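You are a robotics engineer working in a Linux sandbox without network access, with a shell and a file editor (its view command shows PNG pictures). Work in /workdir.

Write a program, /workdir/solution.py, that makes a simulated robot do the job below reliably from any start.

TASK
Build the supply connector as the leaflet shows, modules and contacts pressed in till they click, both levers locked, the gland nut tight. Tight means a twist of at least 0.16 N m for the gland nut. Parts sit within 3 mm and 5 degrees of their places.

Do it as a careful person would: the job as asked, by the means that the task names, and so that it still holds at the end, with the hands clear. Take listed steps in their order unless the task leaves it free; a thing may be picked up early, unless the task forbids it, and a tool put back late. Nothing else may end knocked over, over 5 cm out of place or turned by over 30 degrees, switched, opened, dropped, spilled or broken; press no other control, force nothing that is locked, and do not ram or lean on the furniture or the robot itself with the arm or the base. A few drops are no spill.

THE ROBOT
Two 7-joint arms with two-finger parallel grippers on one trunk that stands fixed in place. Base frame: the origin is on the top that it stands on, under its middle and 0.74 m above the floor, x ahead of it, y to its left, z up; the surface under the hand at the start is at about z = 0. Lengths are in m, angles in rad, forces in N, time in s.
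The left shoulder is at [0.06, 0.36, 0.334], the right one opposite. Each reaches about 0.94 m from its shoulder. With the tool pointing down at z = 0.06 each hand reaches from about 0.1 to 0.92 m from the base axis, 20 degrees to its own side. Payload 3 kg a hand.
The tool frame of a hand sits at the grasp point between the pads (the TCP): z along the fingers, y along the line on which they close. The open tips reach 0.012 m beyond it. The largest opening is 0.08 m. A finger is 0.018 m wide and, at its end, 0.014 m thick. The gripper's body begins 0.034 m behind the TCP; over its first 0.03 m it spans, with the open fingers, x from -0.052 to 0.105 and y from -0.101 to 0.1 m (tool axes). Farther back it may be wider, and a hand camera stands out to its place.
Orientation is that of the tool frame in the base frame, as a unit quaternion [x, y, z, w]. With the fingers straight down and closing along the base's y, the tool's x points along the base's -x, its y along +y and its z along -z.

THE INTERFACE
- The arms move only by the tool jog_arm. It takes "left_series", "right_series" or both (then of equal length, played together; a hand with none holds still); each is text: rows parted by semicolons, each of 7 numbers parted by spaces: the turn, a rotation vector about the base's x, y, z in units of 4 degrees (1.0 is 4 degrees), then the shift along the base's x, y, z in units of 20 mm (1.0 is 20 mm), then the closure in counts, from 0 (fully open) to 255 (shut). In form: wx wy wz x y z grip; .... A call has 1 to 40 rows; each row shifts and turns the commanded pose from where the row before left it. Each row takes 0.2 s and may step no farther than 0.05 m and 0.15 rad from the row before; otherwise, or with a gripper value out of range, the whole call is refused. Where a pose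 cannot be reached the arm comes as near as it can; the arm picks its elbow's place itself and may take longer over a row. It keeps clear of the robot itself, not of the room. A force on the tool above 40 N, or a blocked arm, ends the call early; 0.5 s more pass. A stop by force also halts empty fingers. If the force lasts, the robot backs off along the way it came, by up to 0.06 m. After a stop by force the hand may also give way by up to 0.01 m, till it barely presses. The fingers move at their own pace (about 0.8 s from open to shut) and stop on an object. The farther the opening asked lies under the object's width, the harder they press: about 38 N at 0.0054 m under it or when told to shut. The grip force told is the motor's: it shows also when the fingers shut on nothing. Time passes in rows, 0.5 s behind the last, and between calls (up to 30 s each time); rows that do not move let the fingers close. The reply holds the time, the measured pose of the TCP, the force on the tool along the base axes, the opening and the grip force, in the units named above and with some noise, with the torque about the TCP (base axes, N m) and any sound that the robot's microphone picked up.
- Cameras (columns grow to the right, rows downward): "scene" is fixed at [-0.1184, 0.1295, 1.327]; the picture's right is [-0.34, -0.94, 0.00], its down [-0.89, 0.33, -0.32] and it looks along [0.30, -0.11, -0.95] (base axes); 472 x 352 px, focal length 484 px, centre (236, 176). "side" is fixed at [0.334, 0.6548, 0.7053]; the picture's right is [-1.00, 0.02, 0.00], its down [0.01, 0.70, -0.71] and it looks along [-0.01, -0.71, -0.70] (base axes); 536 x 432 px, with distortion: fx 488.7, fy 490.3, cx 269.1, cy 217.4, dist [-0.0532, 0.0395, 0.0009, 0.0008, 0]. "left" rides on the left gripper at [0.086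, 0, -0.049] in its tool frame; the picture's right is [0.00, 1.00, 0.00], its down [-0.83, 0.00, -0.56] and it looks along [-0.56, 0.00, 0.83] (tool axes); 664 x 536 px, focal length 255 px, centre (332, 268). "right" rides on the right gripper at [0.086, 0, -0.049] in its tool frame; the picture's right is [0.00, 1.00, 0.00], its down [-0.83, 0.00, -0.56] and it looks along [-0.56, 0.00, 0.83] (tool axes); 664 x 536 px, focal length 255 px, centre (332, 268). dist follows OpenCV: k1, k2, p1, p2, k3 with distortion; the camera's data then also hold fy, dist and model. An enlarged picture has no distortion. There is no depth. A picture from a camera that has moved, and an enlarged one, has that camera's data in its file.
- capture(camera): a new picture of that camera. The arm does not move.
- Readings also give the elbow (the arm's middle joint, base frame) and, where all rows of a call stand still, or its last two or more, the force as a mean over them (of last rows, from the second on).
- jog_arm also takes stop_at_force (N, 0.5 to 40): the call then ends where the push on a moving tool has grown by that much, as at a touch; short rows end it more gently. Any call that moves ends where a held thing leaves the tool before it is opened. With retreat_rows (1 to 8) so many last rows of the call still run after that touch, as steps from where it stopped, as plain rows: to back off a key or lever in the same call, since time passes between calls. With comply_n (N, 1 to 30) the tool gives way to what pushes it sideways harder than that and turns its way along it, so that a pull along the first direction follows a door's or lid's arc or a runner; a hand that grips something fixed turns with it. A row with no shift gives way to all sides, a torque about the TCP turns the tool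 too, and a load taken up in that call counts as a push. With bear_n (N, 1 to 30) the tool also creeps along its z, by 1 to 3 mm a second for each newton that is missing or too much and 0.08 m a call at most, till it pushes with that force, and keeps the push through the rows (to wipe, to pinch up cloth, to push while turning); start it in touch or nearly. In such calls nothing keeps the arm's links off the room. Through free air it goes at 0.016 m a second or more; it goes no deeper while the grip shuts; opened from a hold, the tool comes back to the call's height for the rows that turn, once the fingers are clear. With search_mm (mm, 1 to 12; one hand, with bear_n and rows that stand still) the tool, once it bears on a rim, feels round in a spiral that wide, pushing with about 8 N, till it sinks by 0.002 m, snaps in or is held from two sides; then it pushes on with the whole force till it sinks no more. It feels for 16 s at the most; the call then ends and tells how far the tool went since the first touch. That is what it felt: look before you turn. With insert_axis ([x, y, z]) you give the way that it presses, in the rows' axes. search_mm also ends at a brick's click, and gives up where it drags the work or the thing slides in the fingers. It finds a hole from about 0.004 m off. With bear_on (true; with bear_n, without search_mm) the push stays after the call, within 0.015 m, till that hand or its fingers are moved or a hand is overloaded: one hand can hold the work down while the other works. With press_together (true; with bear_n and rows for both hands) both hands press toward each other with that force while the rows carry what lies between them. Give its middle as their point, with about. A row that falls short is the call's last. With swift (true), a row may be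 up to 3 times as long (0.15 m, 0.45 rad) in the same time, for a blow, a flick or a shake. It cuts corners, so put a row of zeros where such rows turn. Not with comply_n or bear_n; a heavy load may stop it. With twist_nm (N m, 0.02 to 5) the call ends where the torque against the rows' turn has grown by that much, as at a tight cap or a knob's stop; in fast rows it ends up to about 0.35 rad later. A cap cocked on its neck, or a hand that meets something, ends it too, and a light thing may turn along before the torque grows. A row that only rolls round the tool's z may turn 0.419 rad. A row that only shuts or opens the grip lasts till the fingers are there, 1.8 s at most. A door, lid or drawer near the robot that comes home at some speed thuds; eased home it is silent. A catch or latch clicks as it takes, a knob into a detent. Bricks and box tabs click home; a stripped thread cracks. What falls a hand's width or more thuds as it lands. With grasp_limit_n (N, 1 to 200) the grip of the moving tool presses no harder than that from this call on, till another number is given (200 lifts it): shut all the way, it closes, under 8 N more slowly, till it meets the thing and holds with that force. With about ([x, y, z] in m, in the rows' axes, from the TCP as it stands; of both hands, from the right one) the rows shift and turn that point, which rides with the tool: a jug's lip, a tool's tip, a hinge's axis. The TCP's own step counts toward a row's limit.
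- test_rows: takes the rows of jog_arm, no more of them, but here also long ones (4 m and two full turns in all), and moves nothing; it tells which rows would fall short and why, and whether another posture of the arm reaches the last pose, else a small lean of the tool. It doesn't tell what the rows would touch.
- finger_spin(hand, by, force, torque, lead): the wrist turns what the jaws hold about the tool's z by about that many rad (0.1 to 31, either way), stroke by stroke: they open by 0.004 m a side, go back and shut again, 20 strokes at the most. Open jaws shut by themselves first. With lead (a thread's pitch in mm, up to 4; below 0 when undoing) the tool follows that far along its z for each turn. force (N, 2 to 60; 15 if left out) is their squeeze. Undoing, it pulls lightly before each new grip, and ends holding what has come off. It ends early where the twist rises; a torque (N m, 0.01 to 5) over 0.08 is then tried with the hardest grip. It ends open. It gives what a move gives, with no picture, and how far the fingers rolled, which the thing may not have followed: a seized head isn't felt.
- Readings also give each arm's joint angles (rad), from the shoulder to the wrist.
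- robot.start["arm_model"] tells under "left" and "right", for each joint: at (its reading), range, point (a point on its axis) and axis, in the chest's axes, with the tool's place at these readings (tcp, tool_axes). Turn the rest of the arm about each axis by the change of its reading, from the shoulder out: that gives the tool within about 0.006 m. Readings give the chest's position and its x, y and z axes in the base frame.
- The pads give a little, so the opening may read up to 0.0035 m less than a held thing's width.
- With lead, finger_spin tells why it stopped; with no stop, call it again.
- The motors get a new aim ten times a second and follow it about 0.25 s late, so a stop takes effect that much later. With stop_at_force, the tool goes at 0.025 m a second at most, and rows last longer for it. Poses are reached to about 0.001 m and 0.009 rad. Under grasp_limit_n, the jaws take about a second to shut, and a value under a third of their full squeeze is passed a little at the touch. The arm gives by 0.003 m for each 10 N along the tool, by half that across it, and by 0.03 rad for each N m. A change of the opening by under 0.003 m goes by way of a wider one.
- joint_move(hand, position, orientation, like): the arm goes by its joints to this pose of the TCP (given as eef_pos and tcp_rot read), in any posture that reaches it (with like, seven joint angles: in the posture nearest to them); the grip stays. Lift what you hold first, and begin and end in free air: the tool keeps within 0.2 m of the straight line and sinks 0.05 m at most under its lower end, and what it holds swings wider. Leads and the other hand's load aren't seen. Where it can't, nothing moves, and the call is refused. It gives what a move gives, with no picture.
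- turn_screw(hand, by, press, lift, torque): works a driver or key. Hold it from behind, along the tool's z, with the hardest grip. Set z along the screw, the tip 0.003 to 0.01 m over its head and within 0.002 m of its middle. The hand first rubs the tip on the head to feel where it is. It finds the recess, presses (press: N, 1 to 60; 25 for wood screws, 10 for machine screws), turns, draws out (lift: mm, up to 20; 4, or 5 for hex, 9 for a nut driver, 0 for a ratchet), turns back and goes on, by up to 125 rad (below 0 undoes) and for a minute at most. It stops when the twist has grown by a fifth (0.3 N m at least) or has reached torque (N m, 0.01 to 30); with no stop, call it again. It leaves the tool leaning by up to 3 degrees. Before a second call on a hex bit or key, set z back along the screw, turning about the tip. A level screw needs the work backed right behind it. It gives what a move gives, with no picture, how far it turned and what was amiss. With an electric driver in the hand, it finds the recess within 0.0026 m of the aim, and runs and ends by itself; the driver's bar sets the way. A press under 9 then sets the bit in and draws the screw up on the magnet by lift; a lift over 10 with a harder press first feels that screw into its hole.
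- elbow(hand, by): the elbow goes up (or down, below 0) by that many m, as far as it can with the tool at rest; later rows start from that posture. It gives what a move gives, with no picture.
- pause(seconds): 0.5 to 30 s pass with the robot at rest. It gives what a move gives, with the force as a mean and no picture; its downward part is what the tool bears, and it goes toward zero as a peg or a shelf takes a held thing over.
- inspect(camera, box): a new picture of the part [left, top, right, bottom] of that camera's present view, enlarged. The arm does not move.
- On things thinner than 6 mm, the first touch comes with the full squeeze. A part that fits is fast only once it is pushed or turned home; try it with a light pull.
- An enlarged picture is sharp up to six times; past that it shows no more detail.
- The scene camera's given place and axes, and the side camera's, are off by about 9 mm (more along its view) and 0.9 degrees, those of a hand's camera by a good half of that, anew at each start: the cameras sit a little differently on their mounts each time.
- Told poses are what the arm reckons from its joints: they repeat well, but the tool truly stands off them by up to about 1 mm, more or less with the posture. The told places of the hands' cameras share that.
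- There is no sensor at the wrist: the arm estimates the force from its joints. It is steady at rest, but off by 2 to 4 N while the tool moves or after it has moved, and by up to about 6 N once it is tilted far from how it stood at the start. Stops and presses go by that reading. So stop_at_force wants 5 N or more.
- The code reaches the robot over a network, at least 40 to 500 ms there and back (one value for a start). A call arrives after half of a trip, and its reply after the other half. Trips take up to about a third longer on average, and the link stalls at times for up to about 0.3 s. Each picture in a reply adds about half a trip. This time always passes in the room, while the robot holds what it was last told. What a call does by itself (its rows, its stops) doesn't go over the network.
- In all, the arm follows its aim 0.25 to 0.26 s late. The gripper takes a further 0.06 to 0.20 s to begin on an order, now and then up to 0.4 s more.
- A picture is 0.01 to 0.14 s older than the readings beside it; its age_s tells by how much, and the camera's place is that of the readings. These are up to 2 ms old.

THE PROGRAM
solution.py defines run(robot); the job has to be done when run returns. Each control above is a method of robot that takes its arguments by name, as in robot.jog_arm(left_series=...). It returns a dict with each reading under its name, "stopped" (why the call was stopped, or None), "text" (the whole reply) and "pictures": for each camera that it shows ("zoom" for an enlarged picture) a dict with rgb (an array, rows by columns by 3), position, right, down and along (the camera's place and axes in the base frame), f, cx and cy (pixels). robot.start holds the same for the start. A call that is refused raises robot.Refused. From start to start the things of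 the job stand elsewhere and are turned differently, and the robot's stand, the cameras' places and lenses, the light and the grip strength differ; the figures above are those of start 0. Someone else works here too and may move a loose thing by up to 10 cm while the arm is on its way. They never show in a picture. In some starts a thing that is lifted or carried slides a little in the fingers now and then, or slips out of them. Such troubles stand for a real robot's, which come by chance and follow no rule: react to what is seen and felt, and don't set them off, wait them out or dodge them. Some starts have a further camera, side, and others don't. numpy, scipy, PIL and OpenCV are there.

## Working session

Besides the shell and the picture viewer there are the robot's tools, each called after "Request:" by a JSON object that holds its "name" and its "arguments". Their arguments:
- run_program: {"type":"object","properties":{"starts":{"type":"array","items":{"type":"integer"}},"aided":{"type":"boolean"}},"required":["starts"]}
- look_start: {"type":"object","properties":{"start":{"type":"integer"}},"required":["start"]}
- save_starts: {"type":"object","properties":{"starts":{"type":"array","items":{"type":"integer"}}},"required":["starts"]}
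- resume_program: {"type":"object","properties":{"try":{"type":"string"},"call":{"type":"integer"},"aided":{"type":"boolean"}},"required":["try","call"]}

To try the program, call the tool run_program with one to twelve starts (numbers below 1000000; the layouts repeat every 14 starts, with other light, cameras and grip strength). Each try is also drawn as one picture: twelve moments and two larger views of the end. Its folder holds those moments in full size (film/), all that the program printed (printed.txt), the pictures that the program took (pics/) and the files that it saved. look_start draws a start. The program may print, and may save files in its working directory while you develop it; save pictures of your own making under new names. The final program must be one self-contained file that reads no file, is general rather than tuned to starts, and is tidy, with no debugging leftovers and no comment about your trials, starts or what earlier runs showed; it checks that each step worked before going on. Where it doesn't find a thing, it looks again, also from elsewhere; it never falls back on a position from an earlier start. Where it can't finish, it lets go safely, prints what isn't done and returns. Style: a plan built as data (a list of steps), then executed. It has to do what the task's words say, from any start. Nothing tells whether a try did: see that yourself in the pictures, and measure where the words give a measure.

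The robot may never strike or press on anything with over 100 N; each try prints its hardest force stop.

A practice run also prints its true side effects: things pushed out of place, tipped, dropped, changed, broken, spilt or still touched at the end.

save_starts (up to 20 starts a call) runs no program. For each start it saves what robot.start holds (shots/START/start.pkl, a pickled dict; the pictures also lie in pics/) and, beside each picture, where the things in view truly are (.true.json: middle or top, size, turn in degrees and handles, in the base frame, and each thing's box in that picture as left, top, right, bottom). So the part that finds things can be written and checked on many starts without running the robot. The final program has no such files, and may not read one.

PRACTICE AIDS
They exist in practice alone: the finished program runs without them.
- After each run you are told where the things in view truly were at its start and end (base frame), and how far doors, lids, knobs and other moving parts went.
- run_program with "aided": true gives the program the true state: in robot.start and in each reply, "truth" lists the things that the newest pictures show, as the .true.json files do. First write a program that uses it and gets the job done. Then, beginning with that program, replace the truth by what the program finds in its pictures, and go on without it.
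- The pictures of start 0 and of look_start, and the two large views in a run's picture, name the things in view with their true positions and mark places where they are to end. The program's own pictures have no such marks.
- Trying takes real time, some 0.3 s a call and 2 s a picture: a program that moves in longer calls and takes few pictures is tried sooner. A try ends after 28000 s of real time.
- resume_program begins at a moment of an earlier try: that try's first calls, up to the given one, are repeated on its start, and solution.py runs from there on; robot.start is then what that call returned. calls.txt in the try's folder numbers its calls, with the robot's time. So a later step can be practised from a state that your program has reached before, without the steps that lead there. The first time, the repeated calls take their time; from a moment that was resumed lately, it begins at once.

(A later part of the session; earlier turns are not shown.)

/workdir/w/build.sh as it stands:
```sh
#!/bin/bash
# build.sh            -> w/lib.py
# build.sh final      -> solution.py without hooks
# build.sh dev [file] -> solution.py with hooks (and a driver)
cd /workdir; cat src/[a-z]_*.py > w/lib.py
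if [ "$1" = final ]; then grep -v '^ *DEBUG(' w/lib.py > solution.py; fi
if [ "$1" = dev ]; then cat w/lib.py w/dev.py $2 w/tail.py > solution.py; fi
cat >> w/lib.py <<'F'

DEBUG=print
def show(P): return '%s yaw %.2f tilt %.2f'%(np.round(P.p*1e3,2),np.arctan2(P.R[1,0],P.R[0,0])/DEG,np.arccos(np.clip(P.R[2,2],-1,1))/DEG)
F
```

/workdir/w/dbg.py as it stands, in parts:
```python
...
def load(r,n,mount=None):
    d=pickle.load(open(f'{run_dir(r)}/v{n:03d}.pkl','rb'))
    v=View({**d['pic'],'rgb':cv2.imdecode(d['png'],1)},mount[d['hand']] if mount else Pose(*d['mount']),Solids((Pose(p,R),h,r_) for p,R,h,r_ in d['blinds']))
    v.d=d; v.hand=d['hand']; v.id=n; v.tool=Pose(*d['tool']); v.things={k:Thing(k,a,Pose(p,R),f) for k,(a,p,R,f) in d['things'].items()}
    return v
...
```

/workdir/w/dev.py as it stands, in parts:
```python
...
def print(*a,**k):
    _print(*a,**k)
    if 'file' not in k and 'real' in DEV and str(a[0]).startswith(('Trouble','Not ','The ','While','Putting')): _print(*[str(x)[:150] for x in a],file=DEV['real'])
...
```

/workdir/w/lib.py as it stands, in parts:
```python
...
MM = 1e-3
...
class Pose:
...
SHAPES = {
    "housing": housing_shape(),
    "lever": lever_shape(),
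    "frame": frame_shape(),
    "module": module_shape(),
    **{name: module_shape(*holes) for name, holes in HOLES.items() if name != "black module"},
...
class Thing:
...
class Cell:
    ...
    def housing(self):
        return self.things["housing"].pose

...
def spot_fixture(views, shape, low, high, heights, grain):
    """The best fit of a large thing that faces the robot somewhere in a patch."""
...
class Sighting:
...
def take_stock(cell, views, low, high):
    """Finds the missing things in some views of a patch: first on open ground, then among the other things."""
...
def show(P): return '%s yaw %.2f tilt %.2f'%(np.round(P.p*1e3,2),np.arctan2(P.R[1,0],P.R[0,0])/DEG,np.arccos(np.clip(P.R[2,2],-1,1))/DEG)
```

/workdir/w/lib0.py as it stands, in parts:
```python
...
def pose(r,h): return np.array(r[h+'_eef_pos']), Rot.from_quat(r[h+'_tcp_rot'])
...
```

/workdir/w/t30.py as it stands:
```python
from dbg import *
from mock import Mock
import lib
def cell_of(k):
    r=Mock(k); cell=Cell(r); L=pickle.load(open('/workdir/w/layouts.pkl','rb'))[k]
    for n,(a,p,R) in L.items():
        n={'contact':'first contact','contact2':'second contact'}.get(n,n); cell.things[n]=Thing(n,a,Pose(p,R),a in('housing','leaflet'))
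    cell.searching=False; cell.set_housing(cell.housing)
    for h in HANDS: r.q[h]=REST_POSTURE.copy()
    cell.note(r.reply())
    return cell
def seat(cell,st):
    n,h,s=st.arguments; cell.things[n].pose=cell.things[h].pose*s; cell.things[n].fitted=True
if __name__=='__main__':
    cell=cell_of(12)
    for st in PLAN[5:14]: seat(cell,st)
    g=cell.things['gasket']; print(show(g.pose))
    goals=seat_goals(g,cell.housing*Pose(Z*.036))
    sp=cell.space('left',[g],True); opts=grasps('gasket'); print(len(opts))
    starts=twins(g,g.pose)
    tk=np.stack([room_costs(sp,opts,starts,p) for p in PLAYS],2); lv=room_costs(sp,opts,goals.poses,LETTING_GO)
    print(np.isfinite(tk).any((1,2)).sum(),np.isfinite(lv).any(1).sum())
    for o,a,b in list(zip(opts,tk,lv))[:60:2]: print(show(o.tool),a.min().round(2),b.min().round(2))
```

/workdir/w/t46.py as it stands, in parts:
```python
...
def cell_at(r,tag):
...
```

```bash
cd /workdir && cat src/g_find.py
```

```text
# ---------------------------------------------------------- finding things

CORNERS = np.array(list(product((-1, 1), repeat=3)))


def edge_points(view):
    """Rays through the edges of a picture, each with a second ray one pixel along the edge, and their strengths."""
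    image = cv2.GaussianBlur(np.log(view.rgb.astype(np.float32) + 40), (0, 0), 1.1)
    dx, dy = (cv2.Sobel(image, cv2.CV_32F, *order) / 8 for order in ((1, 0), (0, 1)))
    channel = np.hypot(dx, dy).argmax(2)[..., None]
    dx, dy = (np.take_along_axis(change, channel, 2)[..., 0] for change in (dx, dy))
    faint = max(3 * np.median(np.hypot(dx, dy)), 0.008)
    rows, columns = np.nonzero(cv2.Canny(*((change * 20 / faint).astype(np.int16) for change in (dx, dy)), 16, 30,
                                         L2gradient=True))
    pixels, along = np.c_[columns, rows], np.c_[-dy[rows, columns], dx[rows, columns]]
    contrast = (along ** 2).sum(1)
    rays = view.rays(pixels)
    keep = rays[:, 2] < -0.3 * np.linalg.norm(rays, axis=1)
    tiles, tile_of = np.unique(pixels[keep] // 6, axis=0, return_inverse=True)
    through = view.rays(tiles * 6 + 2.5)
    ends = view.pose.p + through * (0.02 - view.pose.p[2]) / through[:, 2:]
    keep[keep] = ~view.blinds.hide(ends, view.pose.p)[tile_of.ravel()]
    step = along / np.abs(along).max(1, keepdims=True)
    return rays[keep], view.rays(pixels + step)[keep], (contrast / (contrast + (1.5 * faint) ** 2))[keep]


class EdgeMap:
    """For a patch of the bench: how many of some views see a level edge, by height, direction and place."""
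    DIRECTIONS = 12
    BORDER = 120    # cells round the patch
    RIM = 18        # cells by which a shape is tried beside a place

    def __init__(self, views, low, high, grain=1.5 * MM):
        self.grain, self.rise = grain, grain * 4 / 3
        self.low = np.array(low) - self.BORDER * grain
        self.size = np.ceil(np.subtract(high, low) / grain).astype(int) + 2 * self.BORDER
        coarse = np.mgrid[:self.size[0]:6, :self.size[1]:6].transpose(1, 2, 0) + 2.5
        places = np.dstack([self.low + coarse * grain, np.full(coarse.shape[:2], 0.02)]).reshape(-1, 3)
        cover, edges = np.zeros(len(places)), [np.zeros((0, 8))]
        for view in views:
            seen = view.holds(places) & (unit(view.pose.p - places)[:, 2] > 0.3)
            seen[seen] = ~view.blinds.hide(places[seen], view.pose.p)
            cover += seen
            rays, next_rays, strength = edge_points(view)
            slope = rays[:, :2] / rays[:, 2:]
            step = next_rays[:, :2] / next_rays[:, 2:] - slope
            edges.append(np.c_[np.tile(view.pose.p, (len(rays), 1)), slope, step, strength])
        self.edges = np.concatenate(edges)
        cover = cv2.resize(cover.reshape(coarse.shape[:2]), None, fx=6, fy=6)[:self.size[0], :self.size[1]]
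        self.cover = cover.astype(np.float32) + 0.1 * min(len(views), 5)
        self.layers = {}

    def forget(self, solids):
        """Drops the edges that are seen on some solids."""
        for eye in np.unique(self.edges[:, :3], axis=0):
            rows = np.flatnonzero((self.edges[:, :3] == eye).all(1))
            ends = np.c_[eye[:2] - self.edges[rows, 3:5] * eye[2], np.zeros(len(rows))]
            ends, end_of = np.unique(np.round(ends / MM) @ [1, 1j, 0], return_inverse=True)
            covered = solids.hide(np.c_[ends.real, ends.imag, 0 * ends.real] * MM, eye, -1.5 * MM)
            self.edges[rows[covered[end_of]], 7] = 0
        self.edges, self.layers = self.edges[self.edges[:, 7] > 0], {}

    def layer(self, number):
        if number not in self.layers:
            eye, slope, step, strength = np.split(self.edges, (3, 5, 7), axis=1)
            drop = number * self.rise - eye[:, 2:]
            cells = np.round((eye[:, :2] + slope * drop - self.low) / self.grain).astype(int)
            inside = ((cells >= 0) & (cells < self.size)).all(1)
            weight = (strength[:, 0] * np.linalg.norm(step * drop, axis=1) / self.grain)[inside]
            direction = np.arctan2(step[inside, 1], step[inside, 0]) / np.pi * self.DIRECTIONS
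            votes = np.zeros((self.DIRECTIONS, *self.size), np.float32)
            for offset in (-1, 0, 1):
                nearest = np.round(direction).astype(int) + offset
                share = np.minimum(weight, 1) * np.clip(1.5 - np.abs(direction - nearest), 0, 1)
                places = np.ravel_multi_index((nearest % self.DIRECTIONS, *cells[inside].T), votes.shape)
                np.add.at(votes.ravel(), places, share.astype(np.float32))
            blurred = np.array([cv2.GaussianBlur(plane, (0, 0), 0.7) for plane in votes]) / self.cover
            self.layers[number] = (np.sqrt(np.minimum(1.75 * blurred, 1)) * 255).astype(np.uint8)
        return self.layers[number]

    def scores(self, points, directions, window):
        """How well some pieces of edge, given as from the bench's origin, suit each place in a window of cells."""
        total = np.zeros([side.stop - side.start for side in window], np.uint16)
        corners = np.round(points[:, :2] / self.grain).astype(int) + [side.start for side in window]
        planes = np.round(directions / np.pi * self.DIRECTIONS).astype(int) % self.DIRECTIONS
        for (i, j), layer, plane in zip(corners.tolist(), np.round(points[:, 2] / self.rise).tolist(), planes):
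            total += self.layer(layer)[plane, i:i + total.shape[0], j:j + total.shape[1]]
        return total * np.float32(1 / 255 / len(points))

    def relief(self, solids):
        """The height of some solids at each place of the patch, in layers; -1 outside it."""
        relief = np.zeros(self.size, np.int32)
        hulls = [pose((polygon(1 / MM, 0, 12)[:, :1] + [Z, -Z] if is_round else CORNERS).reshape(-1, 3) * half)
                 for pose, half, is_round in solids.items]
        for hull in sorted(hulls, key=lambda hull: hull[:, 2].max()):
            cells = np.round((hull[:, :2] - self.low) / self.grain).astype(np.int32)[:, ::-1]
            if hull[:, 2].min() < 0.08:
                cv2.fillConvexPoly(relief, cv2.convexHull(cells.copy()), round(hull[:, 2].max() / self.rise))
        return np.pad(relief[self.BORDER:-self.BORDER, self.BORDER:-self.BORDER], self.BORDER, constant_values=-1)

    def floors(self, supports=Solids(), others=Solids(), reach=0.0, highest=0.0):
        """For each height that a thing may rest at, the cells that are within reach of such a floor."""
        relief, floors = self.relief(supports), {}
        free = self.relief(others) == 0
        for level in np.unique(relief[(relief >= 0) & (relief * self.rise <= highest)]):
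            allowed = free & (ndimage.maximum_filter(relief == level, 2 * round(reach / self.grain) + 1))
            if allowed.sum() > 30:
                floors[level * self.rise] = allowed
        return floors

    def candidates(self, shape, attitude, floors, count, sweep=np.pi):
        """The best places for a shape in an attitude, turned about the vertical by up to a sweep, with their scores.

        A place counts less if the shape fits beside it too, as it does along some longer edge.
        """
        best, which, poses = np.zeros(self.size, np.float32), np.zeros(self.size, int), []
        points, directions = seen_from_above(shape, resting(shape, attitude))
        if abs(attitude[2, 2]) > 0.99:
            sweep = min(sweep, np.pi / (shape.symmetry or 1000))
        yaws = np.linspace(-sweep, sweep, int(np.ceil(sweep * shape.radius / (1.2 * self.grain))), endpoint=False)
        aside = np.minimum(0.7 * np.ptp(points, axis=0) / self.grain, self.RIM - 1)[:2, None] * [X, Y]
        for height, allowed in floors.items():
            window = ndimage.find_objects(allowed.astype(np.uint8))[0]
            wider = tuple(slice(side.start - self.RIM, side.stop + self.RIM) for side in window)
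            start = resting(shape, attitude, height)
            for yaw in yaws:
                scores = self.scores(points @ rot(Z, yaw).T + height * Z, directions + yaw, wider)
                shifts = np.round(np.r_[[0 * X], aside, -aside] @ rot(Z, yaw).T).astype(int) + self.RIM
                own, *beside = (scores[i:i + len(scores) - 2 * self.RIM, j:j + scores.shape[1] - 2 * self.RIM]
                                for i, j, _ in shifts)
                scores = (own - 0.6 * np.maximum.reduce(beside)) * allowed[window]
                np.copyto(which[window], len(poses), where=scores > best[window])
                np.maximum(best[window], scores, out=best[window])
                poses.append(Pose(R=rot(Z, yaw)) * start)
        peaks = np.argwhere((best == ndimage.maximum_filter(best, 9)) & (best > 0))
        peaks = peaks[np.argsort(-best[tuple(peaks.T)])[:count]]
        return [(best[i, j], poses[which[i, j]].shifted([*self.low + np.array([i, j]) * self.grain, 0]))
                for i, j in peaks]


def seen_from_above(shape, pose, count=70):
    """Evenly spread points on those edges of a shape that show from above, and the directions of the edges there."""
    lines = pose(shape.lines(pose.inv()(10 * Z)))
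    span = lines[:, 1] - lines[:, 0]
    reach = np.cumsum(np.hypot(span[:, 0], span[:, 1]))
    marks = (np.arange(8 * count) + 0.5) * reach[-1] / (8 * count)
    line = np.searchsorted(reach, marks)
    points = lines[line, 1] - span[line] * ((reach[line] - marks) / np.hypot(*span[line, :2].T))[:, None]
    solids = shape.solids.placed(pose)
    hidden = sum(solids.hide(points + unit(eye) * 1.5 * MM, eye) for eye in CORNERS[1::2] * [3, 3, 10])
    shown = np.flatnonzero(hidden < 3)
    shown = shown[np.linspace(0, len(shown) - 1, min(count, int(reach[-1] / (2 * MM)))).astype(int)]
    return points[shown], np.arctan2(span[line[shown], 1], span[line[shown], 0])


def resting(shape, R, height=0.0):
    """The pose of a shape that is turned so, with its middle over the origin and its lowest point at a height."""
    middle = R @ shape.middle
    return Pose([-middle[0], -middle[1], height - shape.solids.placed(Pose(R=R)).lowest()], R)


def in_sight(view, points, solids):
    """Which of some points, close together, a view shows."""
    seen, middle = view.holds(points, 6), points.mean(0)
    if seen.any():
        screens = (solids + view.blinds).near_line(view.pose.p, middle, np.linalg.norm(points - middle, axis=1).max())
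        seen &= ~screens.hide(points + unit(view.pose.p - points) * 2 * MM, view.pose.p)
    return seen


def views_of(views, shape, pose, solids, count=6):
    """The views that show most of a shape, one from each place."""
    points, ranking = pose(shape.skin[::len(shape.skin) // 20 + 1]), {}
    for view in views:
        share = in_sight(view, points, solids).mean()
        worth, place = share ** 2 / view.pixel_size(points.mean(0)), tuple(np.round(view.pose.p / 0.02))
        if share > 0.3 and worth > ranking.get(place, (0,))[0]:
            ranking[place] = worth, view
    return [view for _, view in sorted(ranking.values(), key=lambda entry: -entry[0])[:count]]


def colour_at(views, points, solids):
    """The middling colour of some points, as logarithms of red, green and blue."""
    colours = [view.sample(view.project(points[in_sight(view, points, solids)])) for view in views]
    return np.log(np.median(np.concatenate(colours + [np.full((1, 3), 128)]), axis=0) + 5)


def redness(views, points, solids):
    red, green, _ = colour_at(views, points, solids)
    return red - green


def hole_likeness(views, pose, solids):
    """For each module, how like its holes the top of one at a pose looks (-1 to 1)."""
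    grid = np.mgrid[-13:13.1:0.5, -7:7.1:0.5].reshape(2, -1).T
    shifts = np.mgrid[-1.5:1.6:0.5, -1.5:1.6:0.5].reshape(2, -1).T
    patterns = np.array([np.clip(np.linalg.norm(grid[:, None] - hole_centres(*counts), axis=2).min(1) - bore + 0.5, 0, 1)
                         for *counts, bore in HOLES.values()])
    patterns = unit(patterns - patterns.mean(1, keepdims=True))
    top, scores = pose(np.dstack([grid + shifts[:, None], np.full((len(shifts), len(grid)), 36)]) * MM), []
    for view in views:
        if unit(view.pose.p - pose.p) @ pose.R[:, 2] > 0.4 and in_sight(view, top[len(top) // 2, ::17], solids).mean() > 0.9:
            shade = view.sample(view.project(top)).mean(2)
            scores.append((unit(shade - shade.mean(1, keepdims=True)) @ patterns.T).max(0))
    return dict(zip(HOLES, np.mean(scores or [np.zeros(len(HOLES))], axis=0)))


def weigh(views, shape, pose, ways, others):
    """Fits a shape to some views at once, then judges it in each by itself, as every camera is a little off."""
    pose = fit_shape(views, shape, pose, ways, others, 3 * MM, 2).pose
    fits = [fit_shape([view], shape, pose, freedom(view.pose.R.T[:2] * MM), others) for view in views]
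    amount = sum(fit.amount for fit in fits)
    return Fit(pose, sum(fit.share * fit.amount for fit in fits) / (amount + 10), amount)


def spot_fixture(views, shape, low, high, heights, grain):
    """The best fit of a large thing that faces the robot somewhere in a patch."""
    edge_map = EdgeMap(views, low, high, grain)
    floors = dict.fromkeys(heights, edge_map.floors()[0])
    ways = freedom([X * 3 * grain, Y * 3 * grain, Z * grain * (len(heights) > 1)], [Z * 3 * DEG])
    fits = [(score, fit_shape(views_of(views, shape, pose, Solids()), shape, pose, ways, finest=grain, guesses=2))
            for score, pose in edge_map.candidates(shape, np.eye(3), floors, 3, 35 * DEG)]
    return max(fits, key=lambda entry: entry[0] + entry[1].share, default=(0, Fit(Pose(), 0, 0)))[1]
```

```bash
cd /workdir && cat src/g_survey.py; ls runs | tail -20; tail -5 runs/041_start79/calls.log 2>/dev/null | cut -c1-250
```

```text
# ------------------------------------------------------------------ survey

@dataclass
class Sort:
    """What there is of one kind on the bench."""
    names: tuple
    reach: float = 0.0      # how far from its middle the thing that bears it may be
    tumbles: tuple = ()     # how it may lie, if it doesn't stand
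    needed: bool = True


ON_FACE, ON_SIDE, UPSIDE_DOWN = rot(X, 90 * DEG), rot(Y, 90 * DEG), rot(Y, 180 * DEG)
SORTS = {
    "tray": Sort(("tray",), needed=False),
    "hood": Sort(("hood",), 0.04, (ON_SIDE,)),
    "frame": Sort(("frame",), 0.04, (ON_SIDE, UPSIDE_DOWN)),
    "gasket": Sort(("gasket",), 0.06),
    "rest": Sort(("rest",), 0.02, needed=False),
    "rack": Sort(("rack",), needed=False),
    "module": Sort(MODULES, 0.006, (ON_FACE, ON_SIDE)),
    "nut": Sort(("nut",), 0.006, (ON_SIDE, UPSIDE_DOWN)),
    "plug": Sort(("plug",), 0.004, (ON_FACE,)),
    "contact": Sort(("first contact", "second contact"), 0.004, tuple(rot(X, np.array([90, 30, 60, 150, 180]) * DEG))),
}
SUPPORTS = ("housing", "tray", "rack", "rest")
REST_HEIGHT = 10 * MM
# Logarithms of red over green, blue over green and brightness, each less the bench's own.
TINTS = {"beige module": (0, 0.07, 0.05), "blue module": (-0.45, 0.57, -0.35), "black module": (-0.05, 0.23, -1.23),
         "green module": (-0.61, -0.17, -0.46), "orange module": (0.43, -0.51, -0.37), "white module": (-0.03, 0.17, 0.21)}
SURE, WORTH_A_LOOK, PROVEN = 0.86, 0.58, 0.47


@dataclass
class Sighting:
    pose: Pose
    score: float
    views: list


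def missing(cell):
    return [name for sort in SORTS.values() for name in sort.names if sort.needed and name not in cell.things]


def hands_for(point):
    return HANDS if point[1] > 0 else HANDS[::-1]


def take_station(cell, point, eyes):
    """Brings one of the cameras to one of some places; tells which, or None."""
    for hand in hands_for(point):
        try:
            cell.go_and_see(hand, point, eyes)
            return hand
        except Trouble:
            continue
    return None


def find_housing(cell):
    shape = SHAPES["housing"]
    for y, bearing in ((0.01, 45), (-0.1, -45), (0.15, 180), (-0.25, 180)):
        point = np.array([0.27, y, 0])
        hand = take_station(cell, point, eyes_round(point, 0.45, bearing + np.array([-45, 0, 45]), (10, 20)))
        if hand:
            fit = spot_fixture([cell.look(hand)], shape, (0.1, -0.45), (0.45, 0.45), (-0.012, 0, 0.012), 3 * MM)
            DEBUG("housing", show(fit.pose), fit.share)
            if fit.share > 0.45:
                cell.set_housing(Pose(fit.pose.p * [1, 1, 0], fit.pose.R))
                return
    raise Trouble("the housing is not to be seen")


def housing_in(view, housing, others):
    """Where the housing seems to be in a close view from a camera that is not yet calibrated."""
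    middle, ways = housing.pose.p[:2], freedom(np.eye(3) * 7 * MM, [Z * 2 * DEG])
    fits = [spot_fixture([view], housing.shape, middle - 0.04, middle + 0.04, height + np.array([-3, 0, 3]) * MM, 3 * MM)
            for height in np.array([-15, -6, 3, 12]) * MM]
    fits = [fit_shape([view], housing.shape, fit.pose, ways, others, 2 * MM, 2) for fit in fits]
    fits = [fit_shape([view], housing.shape, fit.pose, any_way(3 * MM, 1.5 * DEG), others) for fit in fits]
    return max(fits, key=lambda fit: fit.share).pose


def calibrate(cell, hand):
    """Finds how a camera sits on its hand from four looks at the housing."""
    housing, side = cell.things["housing"], 1 if hand == "right" else -1
    others, views, poses = cell.solids([housing]), [], []
    for yaw, y in ((-60, -0.06), (-50, 0.06), (50, 0.06), (60, -0.06)):
        yaw, point = side * (yaw + 7 * cell.tries), housing.pose([0, side * y, 0.03])
        cell.go_and_see(hand, point, eyes_round(point, 0.21, 180 + yaw + np.array([-20, 0, 20]), (20, 30)),
                        (yaw + np.array([-20, 0, 20])) * DEG)
        views.append(cell.look(hand, housing.pose(cuboid(70, 145, (0, 50)))))
        poses.append(housing_in(views[-1], housing, others))
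    mount, pose, error = fit_mount(views, poses, np.r_[outline(40, 100, 8)[:, 0], outline(23, 77, 48)[:, 0]])
    DEBUG("calib", hand, mount.p * 1e3, turn_of(mount.R) / DEG, show(pose), error * 1e3)
    if error > 1.2 * MM:
        raise Trouble(f"the looks of the {hand} camera at the housing do not agree")
    cell.mounts[hand] = mount
    cell.set_housing(Pose(pose.p * [1, 1, 0], pose.R))


def scan(cell, stations, distance, slants, low, high, tile):
    """Enlarged pictures of the tiles of a patch, from stations that are each a point and a bearing from it."""
    counts = np.ceil(np.subtract(high, low) / tile - 0.1).astype(int)
    size = np.subtract(high, low) / counts
    grid = np.array(list(product(np.linspace(-0.02, 1.02, 7), repeat=2)))
    tiles = [np.concatenate([np.c_[low + (grid + index) * size, np.full(len(grid), z)] for z in (0, 0.04)])
             for index in np.ndindex(*counts)]
    views = []
    for point, bearing in stations:
        hand = take_station(cell, point, eyes_round(point, distance, bearing + np.array([-20, 0, 20]), slants))
        if hand:
            lens = cell.lens(hand)
            for points in tiles:
                seen = in_sight(lens, points, Solids()) & (unit(lens.pose.p - points)[:, 2] > 0.6)
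                if seen.mean() > 0.5:
                    views.append(cell.look(hand, points[seen]))
            if "leaflet" not in cell.things and np.cos(bearing * DEG) < 0:
                views.append(cell.look(hand))
    return views


def search_bench(cell, _, bearings):
    middle = cell.housing.p
    low, high = np.array([-0.035, middle[1] - 0.58]), np.array([middle[0] + 0.29, middle[1] + 0.58])
    stations = [(middle + Y * y, bearings[k]) for side in (-1, 1)
                for y, k in ((0.14 * side, 0), (0.14 * side, 1), (0.42 * side, 1), (0.42 * side, 0))]
    views = scan(cell, stations, 0.42, (15, 23), low, high, 0.29)
    if "leaflet" not in cell.things:
        fit = spot_fixture(views, SHAPES["leaflet"], (0.48, middle[1] - 0.4), (0.75, middle[1] + 0.4), (0,), 4 * MM)
        DEBUG("leaflet", show(fit.pose), fit.share)
        if fit.share > 0.3:
            cell.things["leaflet"] = Thing("leaflet", "leaflet", Pose(fit.pose.p * [1, 1, 0], fit.pose.R), True)
    take_stock(cell, views, low, high)


def search_round(cell, point, bearings, tile=0.3):
    column = np.linspace(point * [1, 1, 0], point * [1, 1, 0] + Z * 0.14, 15)
    top = max([column[0], *column[cell.solids().distance(column) < 5 * MM]], key=lambda place: place[2])
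    low, high = point[:2] - 0.15, point[:2] + 0.15
    views = scan(cell, [(top, bearing) for bearing in bearings], 0.3 - top[2] / 2, (18, 28), low, high, tile)
    take_stock(cell, views, low, high)


def search(cell, near=None):
    """Looks for the parts whose places aren't known, first round a point if there is one, and ever more widely."""
    rounds = [(search_round, (180, 90, 0, -90))] * (near is not None) + [
        (search_bench, (180, 0)), (search_round, (135, 45, -45, -135), 0.15), (search_bench, (120, -60))]
    cell.searching = True
    for look, *manner in rounds:
        if missing(cell):
            look(cell, cell.housing.p if near is None else near, *manner)
    cell.searching = False


def take_stock(cell, views, low, high):
    """Finds the missing things in some views of a patch: first on open ground, then among the other things."""
    if not views:
        return
    for thing in list(cell.things.values()):
        if not thing.fitted and has_gone(cell, thing, views):
            del cell.things[thing.name]
    close_ups = []
    for anywhere in (False, True):
        edge_map, forgotten = EdgeMap(views, low, high), []
        for kind, sort in SORTS.items():
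            lacking = sum(name not in cell.things for name in sort.names)
            if not lacking or not missing(cell) or (anywhere and not sort.needed):
                continue
            if not anywhere and sort.reach < 0.01:
                edge_map.forget(clutter(cell, forgotten))
            found = detect(cell, edge_map, views, kind, lacking, anywhere, close_ups)
            for name, sighting in christened(cell, kind, found):
                cell.things[name] = Thing(name, kind, right_way_round(cell, name, kind, sighting))
                DEBUG("FOUND", name, show(cell.things[name].pose), "%.2f" % sighting.score, anywhere)
        if not missing(cell):
            return


def has_gone(cell, thing, views):
    others = cell.solids([thing])
    views = views_of(views, thing.shape, thing.pose, others)
    return len(views) > 2 and weigh(views, thing.shape, thing.pose, on_the_level(2 * MM, 2 * DEG), others).share < 0.3


def clutter(cell, done):
    """Solids round the things whose edges could be taken for a small part's, but for those already done."""
    solids = Solids()
    for thing in cell.things.values():
        if thing.name == "housing" and thing.name not in done:
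            solids += (block(29, 82.6, (0, 47)) + block((-54, -33), 66, (0, 10))).placed(thing.pose)
        elif thing.name not in (*done, "tray", "rack"):
            solids += thing.solids()
    done[:] = cell.things
    return solids


def detect(cell, edge_map, views, kind, count, anywhere, close_ups):
    """Up to so many sightings of a kind. Those that are doubtful or don't stand upright get a closer look."""
    sort, shape, solids = SORTS[kind], SHAPES[kind], cell.solids()
    loose = [thing for thing in cell.things.values() if thing.kind not in SUPPORTS and not thing.fitted]
    floors = edge_map.floors(cell.solids(loose), sum((thing.solids() for thing in loose), FEET + STAND), sort.reach,
                             0.125 if anywhere else 0.013 * sort.needed)
    if kind == "gasket" and 0 in floors:
        floors[REST_HEIGHT] = floors[0]
    ways = on_the_level(3 * MM, min(10 * DEG, 4 * MM / shape.radius))

    def vetted(sighting):
        if kind == "gasket":
            ring = np.array(list(product((-26, 26), range(-80, 81, 5), [3]))) * MM
            sighting.score += 0.1 if redness(sighting.views, sighting.pose(ring), solids) > 0.35 else -0.3
        return sighting

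    def sightings(attitude, number, handicap):
        for score, pose in edge_map.candidates(shape, attitude, floors, number):
            best = views_of(views, shape, pose, solids)
            fit = weigh(best, shape, pose, ways, solids)
            if solids.distance(fit.pose(shape.skin), 0.01).min() > -4 * MM:
                yield vetted(Sighting(fit.pose, score + fit.share - handicap, best))

    def apart(sighting, others):
        return all(shape.solids.placed(other.pose).distance(sighting.pose(shape.skin)).min() > MM for other in others)

    ranking = list(sightings(np.eye(3), count + 2, 0))
    if sum(sighting.score > SURE for sighting in ranking) < count:
        ranking += [sighting for attitude in sort.tumbles for sighting in sightings(attitude, 4, 0.08)]
    found, most = [], len(close_ups) + count + 3
    for sighting in sorted(ranking, key=lambda sighting: -sighting.score):
        if len(found) == count or sighting.score < WORTH_A_LOOK or not apart(sighting, found):
            continue
        DEBUG("  cand", kind, show(sighting.pose), "%.2f" % sighting.score)
        if sighting.score > (SURE if sort.needed else 0.75) and sighting.pose.R[2, 2] > 0.99 and not anywhere:
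            found.append(sighting)
        elif sort.needed:
            middle = sighting.pose(shape.middle)
            closer = [views for point, size, views in close_ups if np.linalg.norm(point - middle) + shape.radius < size]
            if not closer and len(close_ups) < most:
                closer = [close_views(cell, shape, sighting.pose)]
                close_ups.append((middle, shape.radius + 0.012, closer[0]))
            for views in closer[:1]:
                better = vetted(examine(views, shape, sighting.pose, solids))
                found += [better] * bool(better.score > PROVEN and apart(better, found))
    return found


def look_alikes(shape, pose):
    """A pose and those in which the same box holds the shape another way round."""
    centre = Pose(shape.middle * Z)
    axes = [X] if shape.symmetry != 1 else [X, Y, Z]
    return [pose] + [pose * centre * Pose(R=rot(axis, np.pi)) * centre.inv() for axis in axes]


def close_views(cell, shape, pose):
    """Close pictures of a thing from three sides; if it lies, two of them show its ends."""
    point, views = pose(shape.middle), []
    lying = abs(pose.R[2, 2]) < 0.9
    bearings = np.arctan2(pose.R[1, 2], pose.R[0, 2]) / DEG + np.array([0, 90, 180]) if lying else (180, 60, -60)
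    for bearing in bearings:
        for spread, slants in (((-15, 0, 15), (46,)), ((-40, -20, 0, 20, 40), (25, 36)))[not lying:]:
            hand = take_station(cell, point, eyes_round(point, 0.23 + shape.radius, np.add(bearing, spread), slants))
            if hand:
                views.append(cell.look(hand, point + CORNERS * (shape.radius + 0.012) * [1, 1, 0.5]))
                break
    return views


def examine(views, shape, pose, solids):
    """Fits a thing, which may also lie askew, to some close pictures."""
    point = pose(shape.middle)
    starts = look_alikes(shape, pose) if shape is not SHAPES["module"] else [pose]
    spin = min(15 * DEG, 6 * MM / shape.radius)
    level = [weigh(views, shape, start, freedom(np.diag([4, 4, 2]) * MM, [Z * spin]), solids) for start in starts]
    starts = [fit.pose.turned(tip * spin, point) for fit in level for tip in (0 * X, X, -X, Y, -Y)]
    askew = [weigh(views, shape, start, any_way(4 * MM, spin), solids) for start in starts]
    level, askew = (max(fits, key=Fit.evidence) for fits in (level, askew))
    fit = askew if askew.share > level.share + 0.05 else level
    DEBUG("    examined", len(views), "level", show(level.pose), "%.2f" % level.share, "askew", show(askew.pose), "%.2f" % askew.share, int(fit.amount))
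    return Sighting(fit.pose, fit.share, views)


def look_closely(cell, thing):
    """Finds from three sides how a part lies that may have moved a little."""
    views = close_views(cell, thing.shape, thing.pose)
    sighting = examine(views, thing.shape, thing.pose, cell.solids([thing]))
    if sighting.score < 0.35:
        cell.lose(thing, "is not where it was")
    thing.pose = sighting.pose


def christened(cell, kind, sightings):
    """Pairs of a name and a sighting; modules are told apart by colour and by their holes."""
    if kind != "module" or not sightings:
        return zip((name for name in SORTS[kind].names if name not in cell.things), sightings)
    names = [name for name in MODULES if name not in cell.things or not cell.things[name].fitted]
    solids, costs = cell.solids(), []
    for sighting in sightings:
        points = sighting.pose(np.array(list(product(np.linspace(-15, 15, 9), (-9, -5, 0, 5, 9), np.arange(0, 37, 4)))) * MM)
        ring = polygon(70, 0, 60, sighting.pose.p[:2] / MM)[:, 0]
        ring = ring[(solids + FEET + STAND).distance(ring) > 6 * MM]
        top = points[points[:, 2] > points[:, 2].max() - 1.5 * MM]
        red, green, blue = colour_at(sighting.views, top, solids) - colour_at(sighting.views, ring, solids)
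        tint = np.array([red - green, blue - green, (red + green + blue) / 3])
        holes = [hole_likeness(sighting.views, pose, solids) for pose in look_alikes(SHAPES[kind], sighting.pose)]
        costs.append([np.linalg.norm((tint - TINTS[name]) * [1, 1, 0.4]) + 0.1 * (name in cell.things)
                      - 0.4 * max(likeness[name] for likeness in holes) for name in names])
        DEBUG("  tint", tint.round(2), np.round(costs[-1], 2))
    return [(names[column], sightings[row]) for row, column in zip(*linear_sum_assignment(costs))]


def right_way_round(cell, name, kind, sighting):
    """The pose of a sighted thing once a module's holes and the frame's red key have been heeded."""
    if kind not in ("module", "frame"):
        return sighting.pose
    shape, solids = SHAPES[name], cell.solids()
    ways = on_the_level(9 * MM, 2 * DEG) if kind == "frame" else on_the_level(2 * MM, 3 * DEG)
    fits = [weigh(sighting.views, shape, pose, ways, solids) for pose in look_alikes(shape, sighting.pose)]
    if kind == "frame":
        key = np.array(list(product((-15, -10, -5), (67.5, 70), (0, 9, 18)))) * MM
        bonuses = [min(redness(sighting.views, fit.pose(key), shape.solids.placed(fit.pose)), 0.5) for fit in fits]
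    else:
        bonuses = [0.5 * hole_likeness(sighting.views, fit.pose, solids)[name] for fit in fits]
    merits = [fit.evidence() / max(fits[0].amount, 1) + bonus + 0.12 * (fit.pose.R[2, 2] > 0.9) for fit, bonus in zip(fits, bonuses)]
    DEBUG("  round", name, np.round(merits, 2), np.round(bonuses, 2))
    return fits[int(np.argmax(merits))].pose
039_start54
040_start56
040_start57
040_start62
040_start63
040_start65
040_start68
041_start71
041_start76
041_start77
041_start79
041_start80
041_start82
041_start83
042_start71
043_start71
044_start76
045_start82
046_start82
047_start82
     view 44
74 t=77.1 inspect left {'box': [148, 115, 447, 356]} p [222.3 465.7 345.7] F [1.2, -0.1, 0.3] open 80.0 g 0.0  
     view 45
75 t=77.1 capture left {} p [222.4 465.6 345.7] F [1.2, -0.1, 0.3] open 80.0 g 0.0  
     view 46
```

```bash
cd /workdir && grep -h "rss" runs/04[3-7]*/calls.log runs/04[3-7]*/printed.txt 2>/dev/null | head; sed -n 1,75p src/d_sight.py; du -sh runs; df -h /workdir | tail -1
```

```text
===== locking the right lever 0 step 17 cpu 0 rss 100
===== the plug in the hood 0 step 18 cpu 0 rss 126
===== the nut on the hood 0 step 19 cpu 7 rss 144
===== tightening the nut 0 step 20 cpu 12 rss 144
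===== the gasket on the housing 0 step 14 cpu 0 rss 100
===== the hood on the housing 0 step 15 cpu 9 rss 140
===== locking the left lever 0 step 16 cpu 13 rss 140
===== locking the right lever 0 step 17 cpu 15 rss 140
===== the plug in the hood 0 step 18 cpu 17 rss 140
===== the nut on the hood 0 step 19 cpu 24 rss 146


# ------------------------------------------------------------------- sight

class View:
    """A picture with the pose of its camera (axes: right, down, along) and what hides parts of it."""

    def __init__(self, picture, mount=None, blinds=None):
        axes = np.array([picture[key] for key in ("right", "down", "along")], float).T
        self.told = Pose(picture["position"], Rotation.from_matrix(axes).as_matrix())
        self.pose = self.told * (mount or Pose())
        self.rgb = np.ascontiguousarray(picture["rgb"])
        self.f, self.centre = picture["f"], np.array([picture["cx"], picture["cy"]]) - 0.5
        self.size = np.array(self.rgb.shape[1::-1])
        self.blinds = blinds or Solids()
        self.levels = {}

    def project(self, points):
        local = (np.asarray(points) - self.pose.p) @ self.pose.R
        return local[..., :2] / np.maximum(local[..., 2:], 1e-3) * self.f + self.centre

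    def rays(self, pixels):
        flat = (np.asarray(pixels, float) - self.centre) / self.f
        return np.concatenate([flat, np.ones_like(flat[..., :1])], -1) @ self.pose.R.T

    def holds(self, points, border=2):
        pixels = self.project(points)
        return ((pixels >= border) & (pixels < self.size - 1 - border)).all(-1)

    def pixel_size(self, point):
        return max((point - self.pose.p) @ self.pose.R[:, 2], 0.02) / self.f

    def sample(self, pixels, level=0):
        """Colours at an array of pixels, from the picture shrunk to a half so many times."""
        if level not in self.levels:
            image = cv2.GaussianBlur(self.rgb, (0, 0), 0.6)
            for _ in range(level):
                image = cv2.pyrDown(image)
            self.levels[level] = image.astype(np.float32)
        if not pixels.size:
            return np.zeros(pixels.shape[:-1] + (3,))
        grid = (pixels.reshape(len(pixels), -1, 2) / 2 ** level).astype(np.float32)
        colours = cv2.remap(self.levels[level], grid, None, cv2.INTER_LINEAR, borderMode=cv2.BORDER_REPLICATE)
        return colours.reshape(pixels.shape[:-1] + (3,))


class Marks:
    """Short pieces of a shape's edges in one view, each with the picture's edges beside it.

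    Offsets across a piece count in steps of `step` pixels. `slope` tells how far
    each piece moves when the shape shifts (three numbers) and turns about its middle (three more).
    """
    STEPS = 12
    FINEST = 0.18 * MM

    def __init__(self, view, shape, pose, others, reach):
        middle = pose(shape.middle)
        pixel = view.pixel_size(middle)
        least = max(1.0, self.FINEST / pixel)
        self.step = max(least, reach / pixel / (self.STEPS - 2))
        self.coarseness = self.step / least
        lines = pose(shape.lines(pose.inv()(view.pose.p)))
        lengths = np.linalg.norm(np.diff(view.project(lines), axis=1)[:, 0], axis=1) * (
            ((lines - view.pose.p) @ view.pose.R[:, 2]).min(1) > 0.01)
        piece = np.clip(shape.radius / pixel / 8, 4 * self.step, 12 * self.step)
        counts = np.minimum(np.ceil(lengths / piece), 60).astype(int)
        self.line = np.repeat(np.arange(len(lines)), counts)
        share = (np.arange(counts.sum()) - (np.cumsum(counts) - counts)[self.line] + 0.5) / counts[self.line]
        span = (lines[:, 1] - lines[:, 0])[self.line]
        points = lines[self.line, 0] + span * share[:, None]
        screens = shape.solids.placed(pose) + (others + view.blinds).near_line(view.pose.p, middle, shape.radius)
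        seen = view.holds(points, 3 * self.step)
        self.total = max(len(points), 1)
        seen[seen] = ~screens.hide(points[seen] + unit(view.pose.p - points[seen]) * 1.5 * MM, view.pose.p)
        self.line, self.points, span = self.line[seen], points[seen], (span / counts[self.line, None])[seen]
4.7G	runs
/dev/vda        252G  6.4G   75G   8% /
```

```bash
cd /workdir/w && cat dbg.py | head -60; cat t46.py; cat tail.py; ls ../runs/041_start79 | head -80 | tr '\n' ' '; cat ../runs/041_start79/printed.txt | tail -5 | cut -c1-200; grep -n "caller\|calib\|housing" ../runs/041_start79/calls.log | head
```

```text
import cv2, numpy as np, json, glob, pickle
from lib import *
def overlay(view, items, others=None, gamma=0.7, zoom=1):
    g=(255*(view.rgb[...,::-1]/255.)**gamma).astype(np.uint8)
    g=cv2.resize(g,None,fx=zoom,fy=zoom,interpolation=cv2.INTER_CUBIC) if zoom!=1 else g.copy()
    for shape,pose in items:
        m=Marks(view,shape,pose,others or Solids(),0)
        sup=Match([m],[np.eye(6)]).support(np.zeros(6)) if len(m.weight) else []
        for p,a,s in zip(m.pixels,m.across,sup):
            t=a[::-1]*[1,-1]*2; p=(p+.5)*zoom-.5
            cv2.line(g,tuple(np.round((p-t)*16).astype(int)),tuple(np.round((p+t)*16).astype(int)),(0,int(255*min(1,s*1.5)),int(255*min(1,2*(1-s)))),1,cv2.LINE_AA,4)
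    return g
def grid(ims,cols=3,scale=1.0,out='/workdir/w/v.png'):
    ims=[cv2.resize(i,None,fx=scale,fy=scale,interpolation=cv2.INTER_AREA) if scale!=1 else i for i in ims]
    h=max(i.shape[0] for i in ims); w=max(i.shape[1] for i in ims)
    ims=[cv2.copyMakeBorder(i,0,h-i.shape[0],0,w-i.shape[1],0) for i in ims]
    while len(ims)%cols: ims.append(ims[0]*0)
    cv2.imwrite(out,np.vstack([np.hstack(ims[i:i+cols]) for i in range(0,len(ims),cols)]))
def label(im,t,at=(4,14)):
    cv2.putText(im,t,at,0,.5,(0,0,0),3); cv2.putText(im,t,at,0,.5,(0,255,255),1); return im
def old(n):
    import meas
    c=meas.L(n); R=c['R']
    return View(dict(position=c['t'],right=R[:,0],down=R[:,1],along=R[:,2],f=c['f'],cx=c['cx'],cy=c['cy'],rgb=c['rgb']))
def show(P): return '%s yaw %.2f tilt %.2f'%(np.round(P.p*1e3,2),np.arctan2(P.R[1,0],P.R[0,0])/DEG,np.arccos(np.clip(P.R[2,2],-1,1))/DEG)
def run_dir(r): return sorted(glob.glob(f'/workdir/runs/{r}*'))[-1] if not str(r).startswith('/') else r
def load(r,n,mount=None):
    d=pickle.load(open(f'{run_dir(r)}/v{n:03d}.pkl','rb'))
    v=View({**d['pic'],'rgb':cv2.imdecode(d['png'],1)},mount[d['hand']] if mount else Pose(*d['mount']),Solids((Pose(p,R),h,r_) for p,R,h,r_ in d['blinds']))
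    v.d=d; v.hand=d['hand']; v.id=n; v.tool=Pose(*d['tool']); v.things={k:Thing(k,a,Pose(p,R),f) for k,(a,p,R,f) in d['things'].items()}
    return v
def count(r): return len(glob.glob(run_dir(r)+'/v*.pkl'))
np.set_printoptions(precision=4,suppress=True,linewidth=200)
def mounts(r): return {h:Pose(*m) for h,m in pickle.load(open('/workdir/w/mounts.pkl','rb'))[run_dir(r)].items()}
def rect(v,P,ur,vr,s=0.2,step=10,gamma=.7):
    "plane z=0 of pose P; u along P.x, v along P.y; mm"
    u,w=np.meshgrid(np.arange(*ur,s),np.arange(*vr,s)); px=v.project(P(np.stack([u,w,0*u],-1)*MM)).astype(np.float32)
    g=cv2.remap(np.ascontiguousarray(v.rgb[...,::-1]),px,None,cv2.INTER_CUBIC); g=(255*(g/255.)**gamma).astype(np.uint8); o=g.copy()
    for a in range(-1000,1000,step):
        x=int(round((a-ur[0])/s)); y=int(round((a-vr[0])/s)); cv2.line(o,(x,0),(x,len(g)),(0,255,255)); cv2.line(o,(0,y),(g.shape[1],y),(0,255,255))
    g=cv2.addWeighted(g,.8,o,.2,0)
    for a in range(-1000,1000,step):
        x=int(round((a-ur[0])/s)); y=int(round((a-vr[0])/s)); cv2.putText(g,str(a),(x+1,10),0,.33,(0,255,255)); cv2.putText(g,str(a),(0,y-1),0,.33,(0,255,255))
    return g
from t30 import *
import dbg
def cell_at(r,tag):
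    d,calls,n,now,pics=pickle.load(open(dbg.run_dir(r)+'/s%s.pkl'%tag,'rb'))
    def dec(x):
        if isinstance(x,dict): return {k:dec(v) for k,v in x.items()}
        if isinstance(x,tuple):
            if x[0]=='Pose': return Pose(x[1],x[2])
            if x[0]=='Thing': return Thing(**dec(x[1]))
            return tuple(dec(v) for v in x[1])
        return x
    class R: start={**now,'pictures':pics}; Refused=RuntimeError
    cell=Cell(R); cell.__dict__.update(dec(d)); return cell
if __name__=='__main__':
  for tag in ('18_0','18_1'):
    cell=cell_at('039',tag); sp=cell.space('right'); q=cell.joints('right')[None]
    print(q,sp.arm_slack(q),sp.tool_slack(*tool_frames('right',q)), cell.tool('right').p)
    c=arm_spheres(link_frames('right',q))[0]
    for n,t in list(cell.things.items()):
        d=t.solids().distance(c)-LINK_RADII
        if d[LINK_OF<6].min()<.03: print(n,[int(d[LINK_OF==k].min()*1e3) for k in range(7)])
    print([int((FEET.distance(c)-LINK_RADII)[LINK_OF==k].min()*1e3) for k in range(7)])


_run=run
def run(robot):
    real=sys.stdout; sys.stdout=DEV['log']
    DEV['real']=real
    try: _run(robot); print('END',file=DEV['log'])
    except Exception as e:
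        traceback.print_exc(file=DEV['log']); print('CRASH',repr(e)[:200],file=real)
    finally:
        DEV['log'].flush(); sys.stdout=real
calls.log calls.txt film film.png pics printed.txt s0_0.pkl s1_0.pkl s2_0.pkl s3_0.pkl s4_0.pkl solution.py v001.pkl v002.pkl v003.pkl v004.pkl v005.pkl v006.pkl v007.pkl v008.pkl v009.pkl v010.pkl v011.pkl v012.pkl v013.pkl v014.pkl v015.pkl v016.pkl v017.pkl v018.pkl v019.pkl v020.pkl v021.pkl v022.pkl v023.pkl v024.pkl v025.pkl v026.pkl v027.pkl v028.pkl v029.pkl v030.pkl v031.pkl v032.pkl v033.pkl v034.pkl v035.pkl v036.pkl v037.pkl v038.pkl v039.pkl v040.pkl v041.pkl v042.pkl v043.pkl v044.pkl v045.pkl v046.pkl 6:===== finding the housing 0 step 1 cpu 0
11:housing [245.92 -28.53 -18.17] yaw 0.17 tilt 0.00 0.5362073241601114
13:===== calibrating the left camera 0 step 2 cpu 1
26:calib left [1.134  4.6511 4.9772] [ 0.0345 -0.3094 -0.0993] [254.26 -28.71  -0.09] yaw 0.07 tilt 0.00 0.4222471409345515
28:===== calibrating the right camera 0 step 3 cpu 7
46:calib right [ 3.5833 -1.1773 -1.0382] [0.5049 0.0272 0.2716] [254.7  -28.72   0.05] yaw 0.07 tilt 0.00 0.298106231335161
```

```bash
cd /workdir/w && ./build.sh && cat > t70.py <<'E'
import sys,time,resource
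from t46 import *
import lib
from dbg import *
run=sys.argv[1]
cell=cell_at(run,'4_0')
rss=lambda: resource.getrusage(0).ru_maxrss//1024
views=[load(run,n) for n in range(1,47)]
views=[v for v in views if 'search_bench' in v.d['caller']]
print(len(views),'rss',rss(), views[0].rgb.shape)
middle=cell.housing.p
low, high = np.array([-0.035, middle[1] - 0.58]), np.array([middle[0] + 0.29, middle[1] + 0.58])
t=time.time()
fit = spot_fixture(views, SHAPES["leaflet"], (0.48, middle[1] - 0.4), (0.75, middle[1] + 0.4), (0,), 4 * MM)
print(show(fit.pose),fit.share,'rss',rss(),time.time()-t)
cell.things["leaflet"] = Thing("leaflet", "leaflet", Pose(fit.pose.p * [1, 1, 0], fit.pose.R), True)
lib.close_views=lambda *a: (print('close views wanted'),[])[1]
lib.examine=lambda views,shape,pose,solids: Sighting(pose,0.6,[])
lib.DEBUG=lambda *a: print(*a,'rss',rss(),'t %.0f'%(time.time()-t))
take_stock(cell,views,low,high)
print('rss',rss(),time.time()-t)
E
python t70.py 041_start79 2>&1 | cut -c1-170 | tail -50
```

```text
37 rss 173 (536, 664, 3)
[443.06  72.84  40.58] yaw -5.56 tilt 0.00 0.1947354049851955 rss 326 4.84644889831543
  cand tray [263.49 266.11   0.  ] yaw 0.19 tilt 0.00 1.13 rss 433 t 11
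FOUND tray [263.49 266.11   0.  ] yaw 0.19 tilt 0.00 1.13 False rss 433 t 11
  cand hood [ 355.91 -265.91    0.  ] yaw 3.43 tilt 0.00 1.26 rss 562 t 13
FOUND hood [ 355.91 -265.91    0.  ] yaw 3.43 tilt 0.00 1.26 False rss 562 t 13
  cand frame [396.38  40.27   0.  ] yaw 170.40 tilt 0.00 1.16 rss 652 t 15
  round frame [1.03 0.26 0.34 0.51] [0.5  0.08 0.15 0.  ] rss 652 t 15
FOUND frame [396.41  40.31  -0.  ] yaw 170.40 tilt 0.00 1.16 False rss 652 t 15
  cand gasket [ 249.93 -307.65   10.  ] yaw -3.96 tilt 0.00 1.31 rss 679 t 16
FOUND gasket [ 249.93 -307.65   10.  ] yaw -3.96 tilt 0.00 1.31 False rss 679 t 16
  cand rest [ 249.64 -307.59    0.  ] yaw -3.81 tilt 0.00 0.98 rss 679 t 17
FOUND rest [ 249.64 -307.59    0.  ] yaw -3.81 tilt 0.00 0.98 False rss 679 t 17
  cand rack [ 369.44 -113.38    0.  ] yaw 0.23 tilt 0.00 1.26 rss 679 t 18
FOUND rack [ 369.44 -113.38    0.  ] yaw 0.23 tilt 0.00 1.26 False rss 679 t 18
  cand module [129.26 -28.16   0.  ] yaw -95.89 tilt 0.00 1.30 rss 679 t 20
  cand module [373.65 275.98   0.  ] yaw -84.58 tilt 0.00 1.27 rss 679 t 20
  cand module [396.22 216.88   0.  ] yaw 70.42 tilt 0.00 1.26 rss 679 t 20
  cand module [ 84.89 -46.49   0.  ] yaw 34.90 tilt 0.00 1.24 rss 679 t 20
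  cand module [ 41.06 188.94   0.  ] yaw -10.45 tilt 0.00 1.20 rss 679 t 20
  cand module [277.96 124.01   0.  ] yaw -61.26 tilt 0.00 1.13 rss 679 t 20
  tint [-0.46  0.48 -0.42] [ 0.61 -0.18  0.5   0.67  1.26  0.49] rss 679 t 20
  tint [0.01 0.03 0.11] [ 0.02  0.6   0.29  0.68  0.71 -0.16] rss 679 t 20
  tint [-0.6  -0.17 -0.48] [ 0.66  0.71  0.72 -0.17  1.02  0.66] rss 679 t 20
  tint [ 0.42 -0.44 -0.42] [ 0.65  1.28  0.85  0.98 -0.26  0.8 ] rss 679 t 20
  tint [-0.04  0.16 -1.34] [ 0.54  0.58 -0.25  0.66  0.84  0.37] rss 679 t 21
  tint [ 0.01  0.05 -0.19] [-0.25  0.67  0.44  0.66  0.65  0.19] rss 679 t 21
  round blue module [0.89 0.36] [0.35 0.  ] rss 679 t 21
FOUND blue module [129.25 -28.16   0.  ] yaw -95.86 tilt 0.00 1.30 False rss 679 t 21
  round white module [0.89 0.35] [0.38 0.  ] rss 679 t 21
FOUND white module [373.66 275.99  -0.  ] yaw -84.63 tilt 0.00 1.27 False rss 679 t 21
  round green module [0.81 0.34] [0.23 0.  ] rss 679 t 21
FOUND green module [396.22 216.85   0.  ] yaw 70.41 tilt 0.00 1.26 False rss 679 t 21
  round orange module [0.96 0.33] [0.41 0.  ] rss 679 t 21
FOUND orange module [ 84.65 -46.7    0.  ] yaw 34.89 tilt 0.00 1.24 False rss 679 t 21
  round black module [0.94 0.32] [0.42 0.  ] rss 679 t 21
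FOUND black module [ 41.23 188.95   0.  ] yaw -10.68 tilt 0.00 1.20 False rss 679 t 21
  round beige module [1.01 0.28] [0.44 0.  ] rss 679 t 22
FOUND beige module [278.   123.99   0.  ] yaw -61.22 tilt 0.00 1.13 False rss 679 t 22
  cand nut [ 450.88 -315.24    0.  ] yaw 11.57 tilt 0.00 1.28 rss 679 t 23
FOUND nut [ 450.88 -315.24    0.  ] yaw 11.57 tilt 0.00 1.28 False rss 679 t 23
  cand plug [ 449.4  -419.78    0.  ] yaw -0.13 tilt 0.00 1.28 rss 679 t 25
FOUND plug [ 449.4  -419.78    0.  ] yaw -0.13 tilt 0.00 1.28 False rss 679 t 25
  cand contact [ 147.49 -179.87    0.  ] yaw 1.16 tilt 0.00 1.03 rss 679 t 29
  cand contact [ 148.02 -318.78    5.5 ] yaw 91.47 tilt 90.00 0.97 rss 679 t 29
close views wanted
FOUND first contact [ 147.49 -179.87    0.  ] yaw 1.16 tilt 0.00 1.03 False rss 679 t 29
FOUND second contact [ 148.02 -318.78    5.5 ] yaw 91.47 tilt 90.00 0.60 False rss 679 t 29
rss 679 28.87063455581665
```

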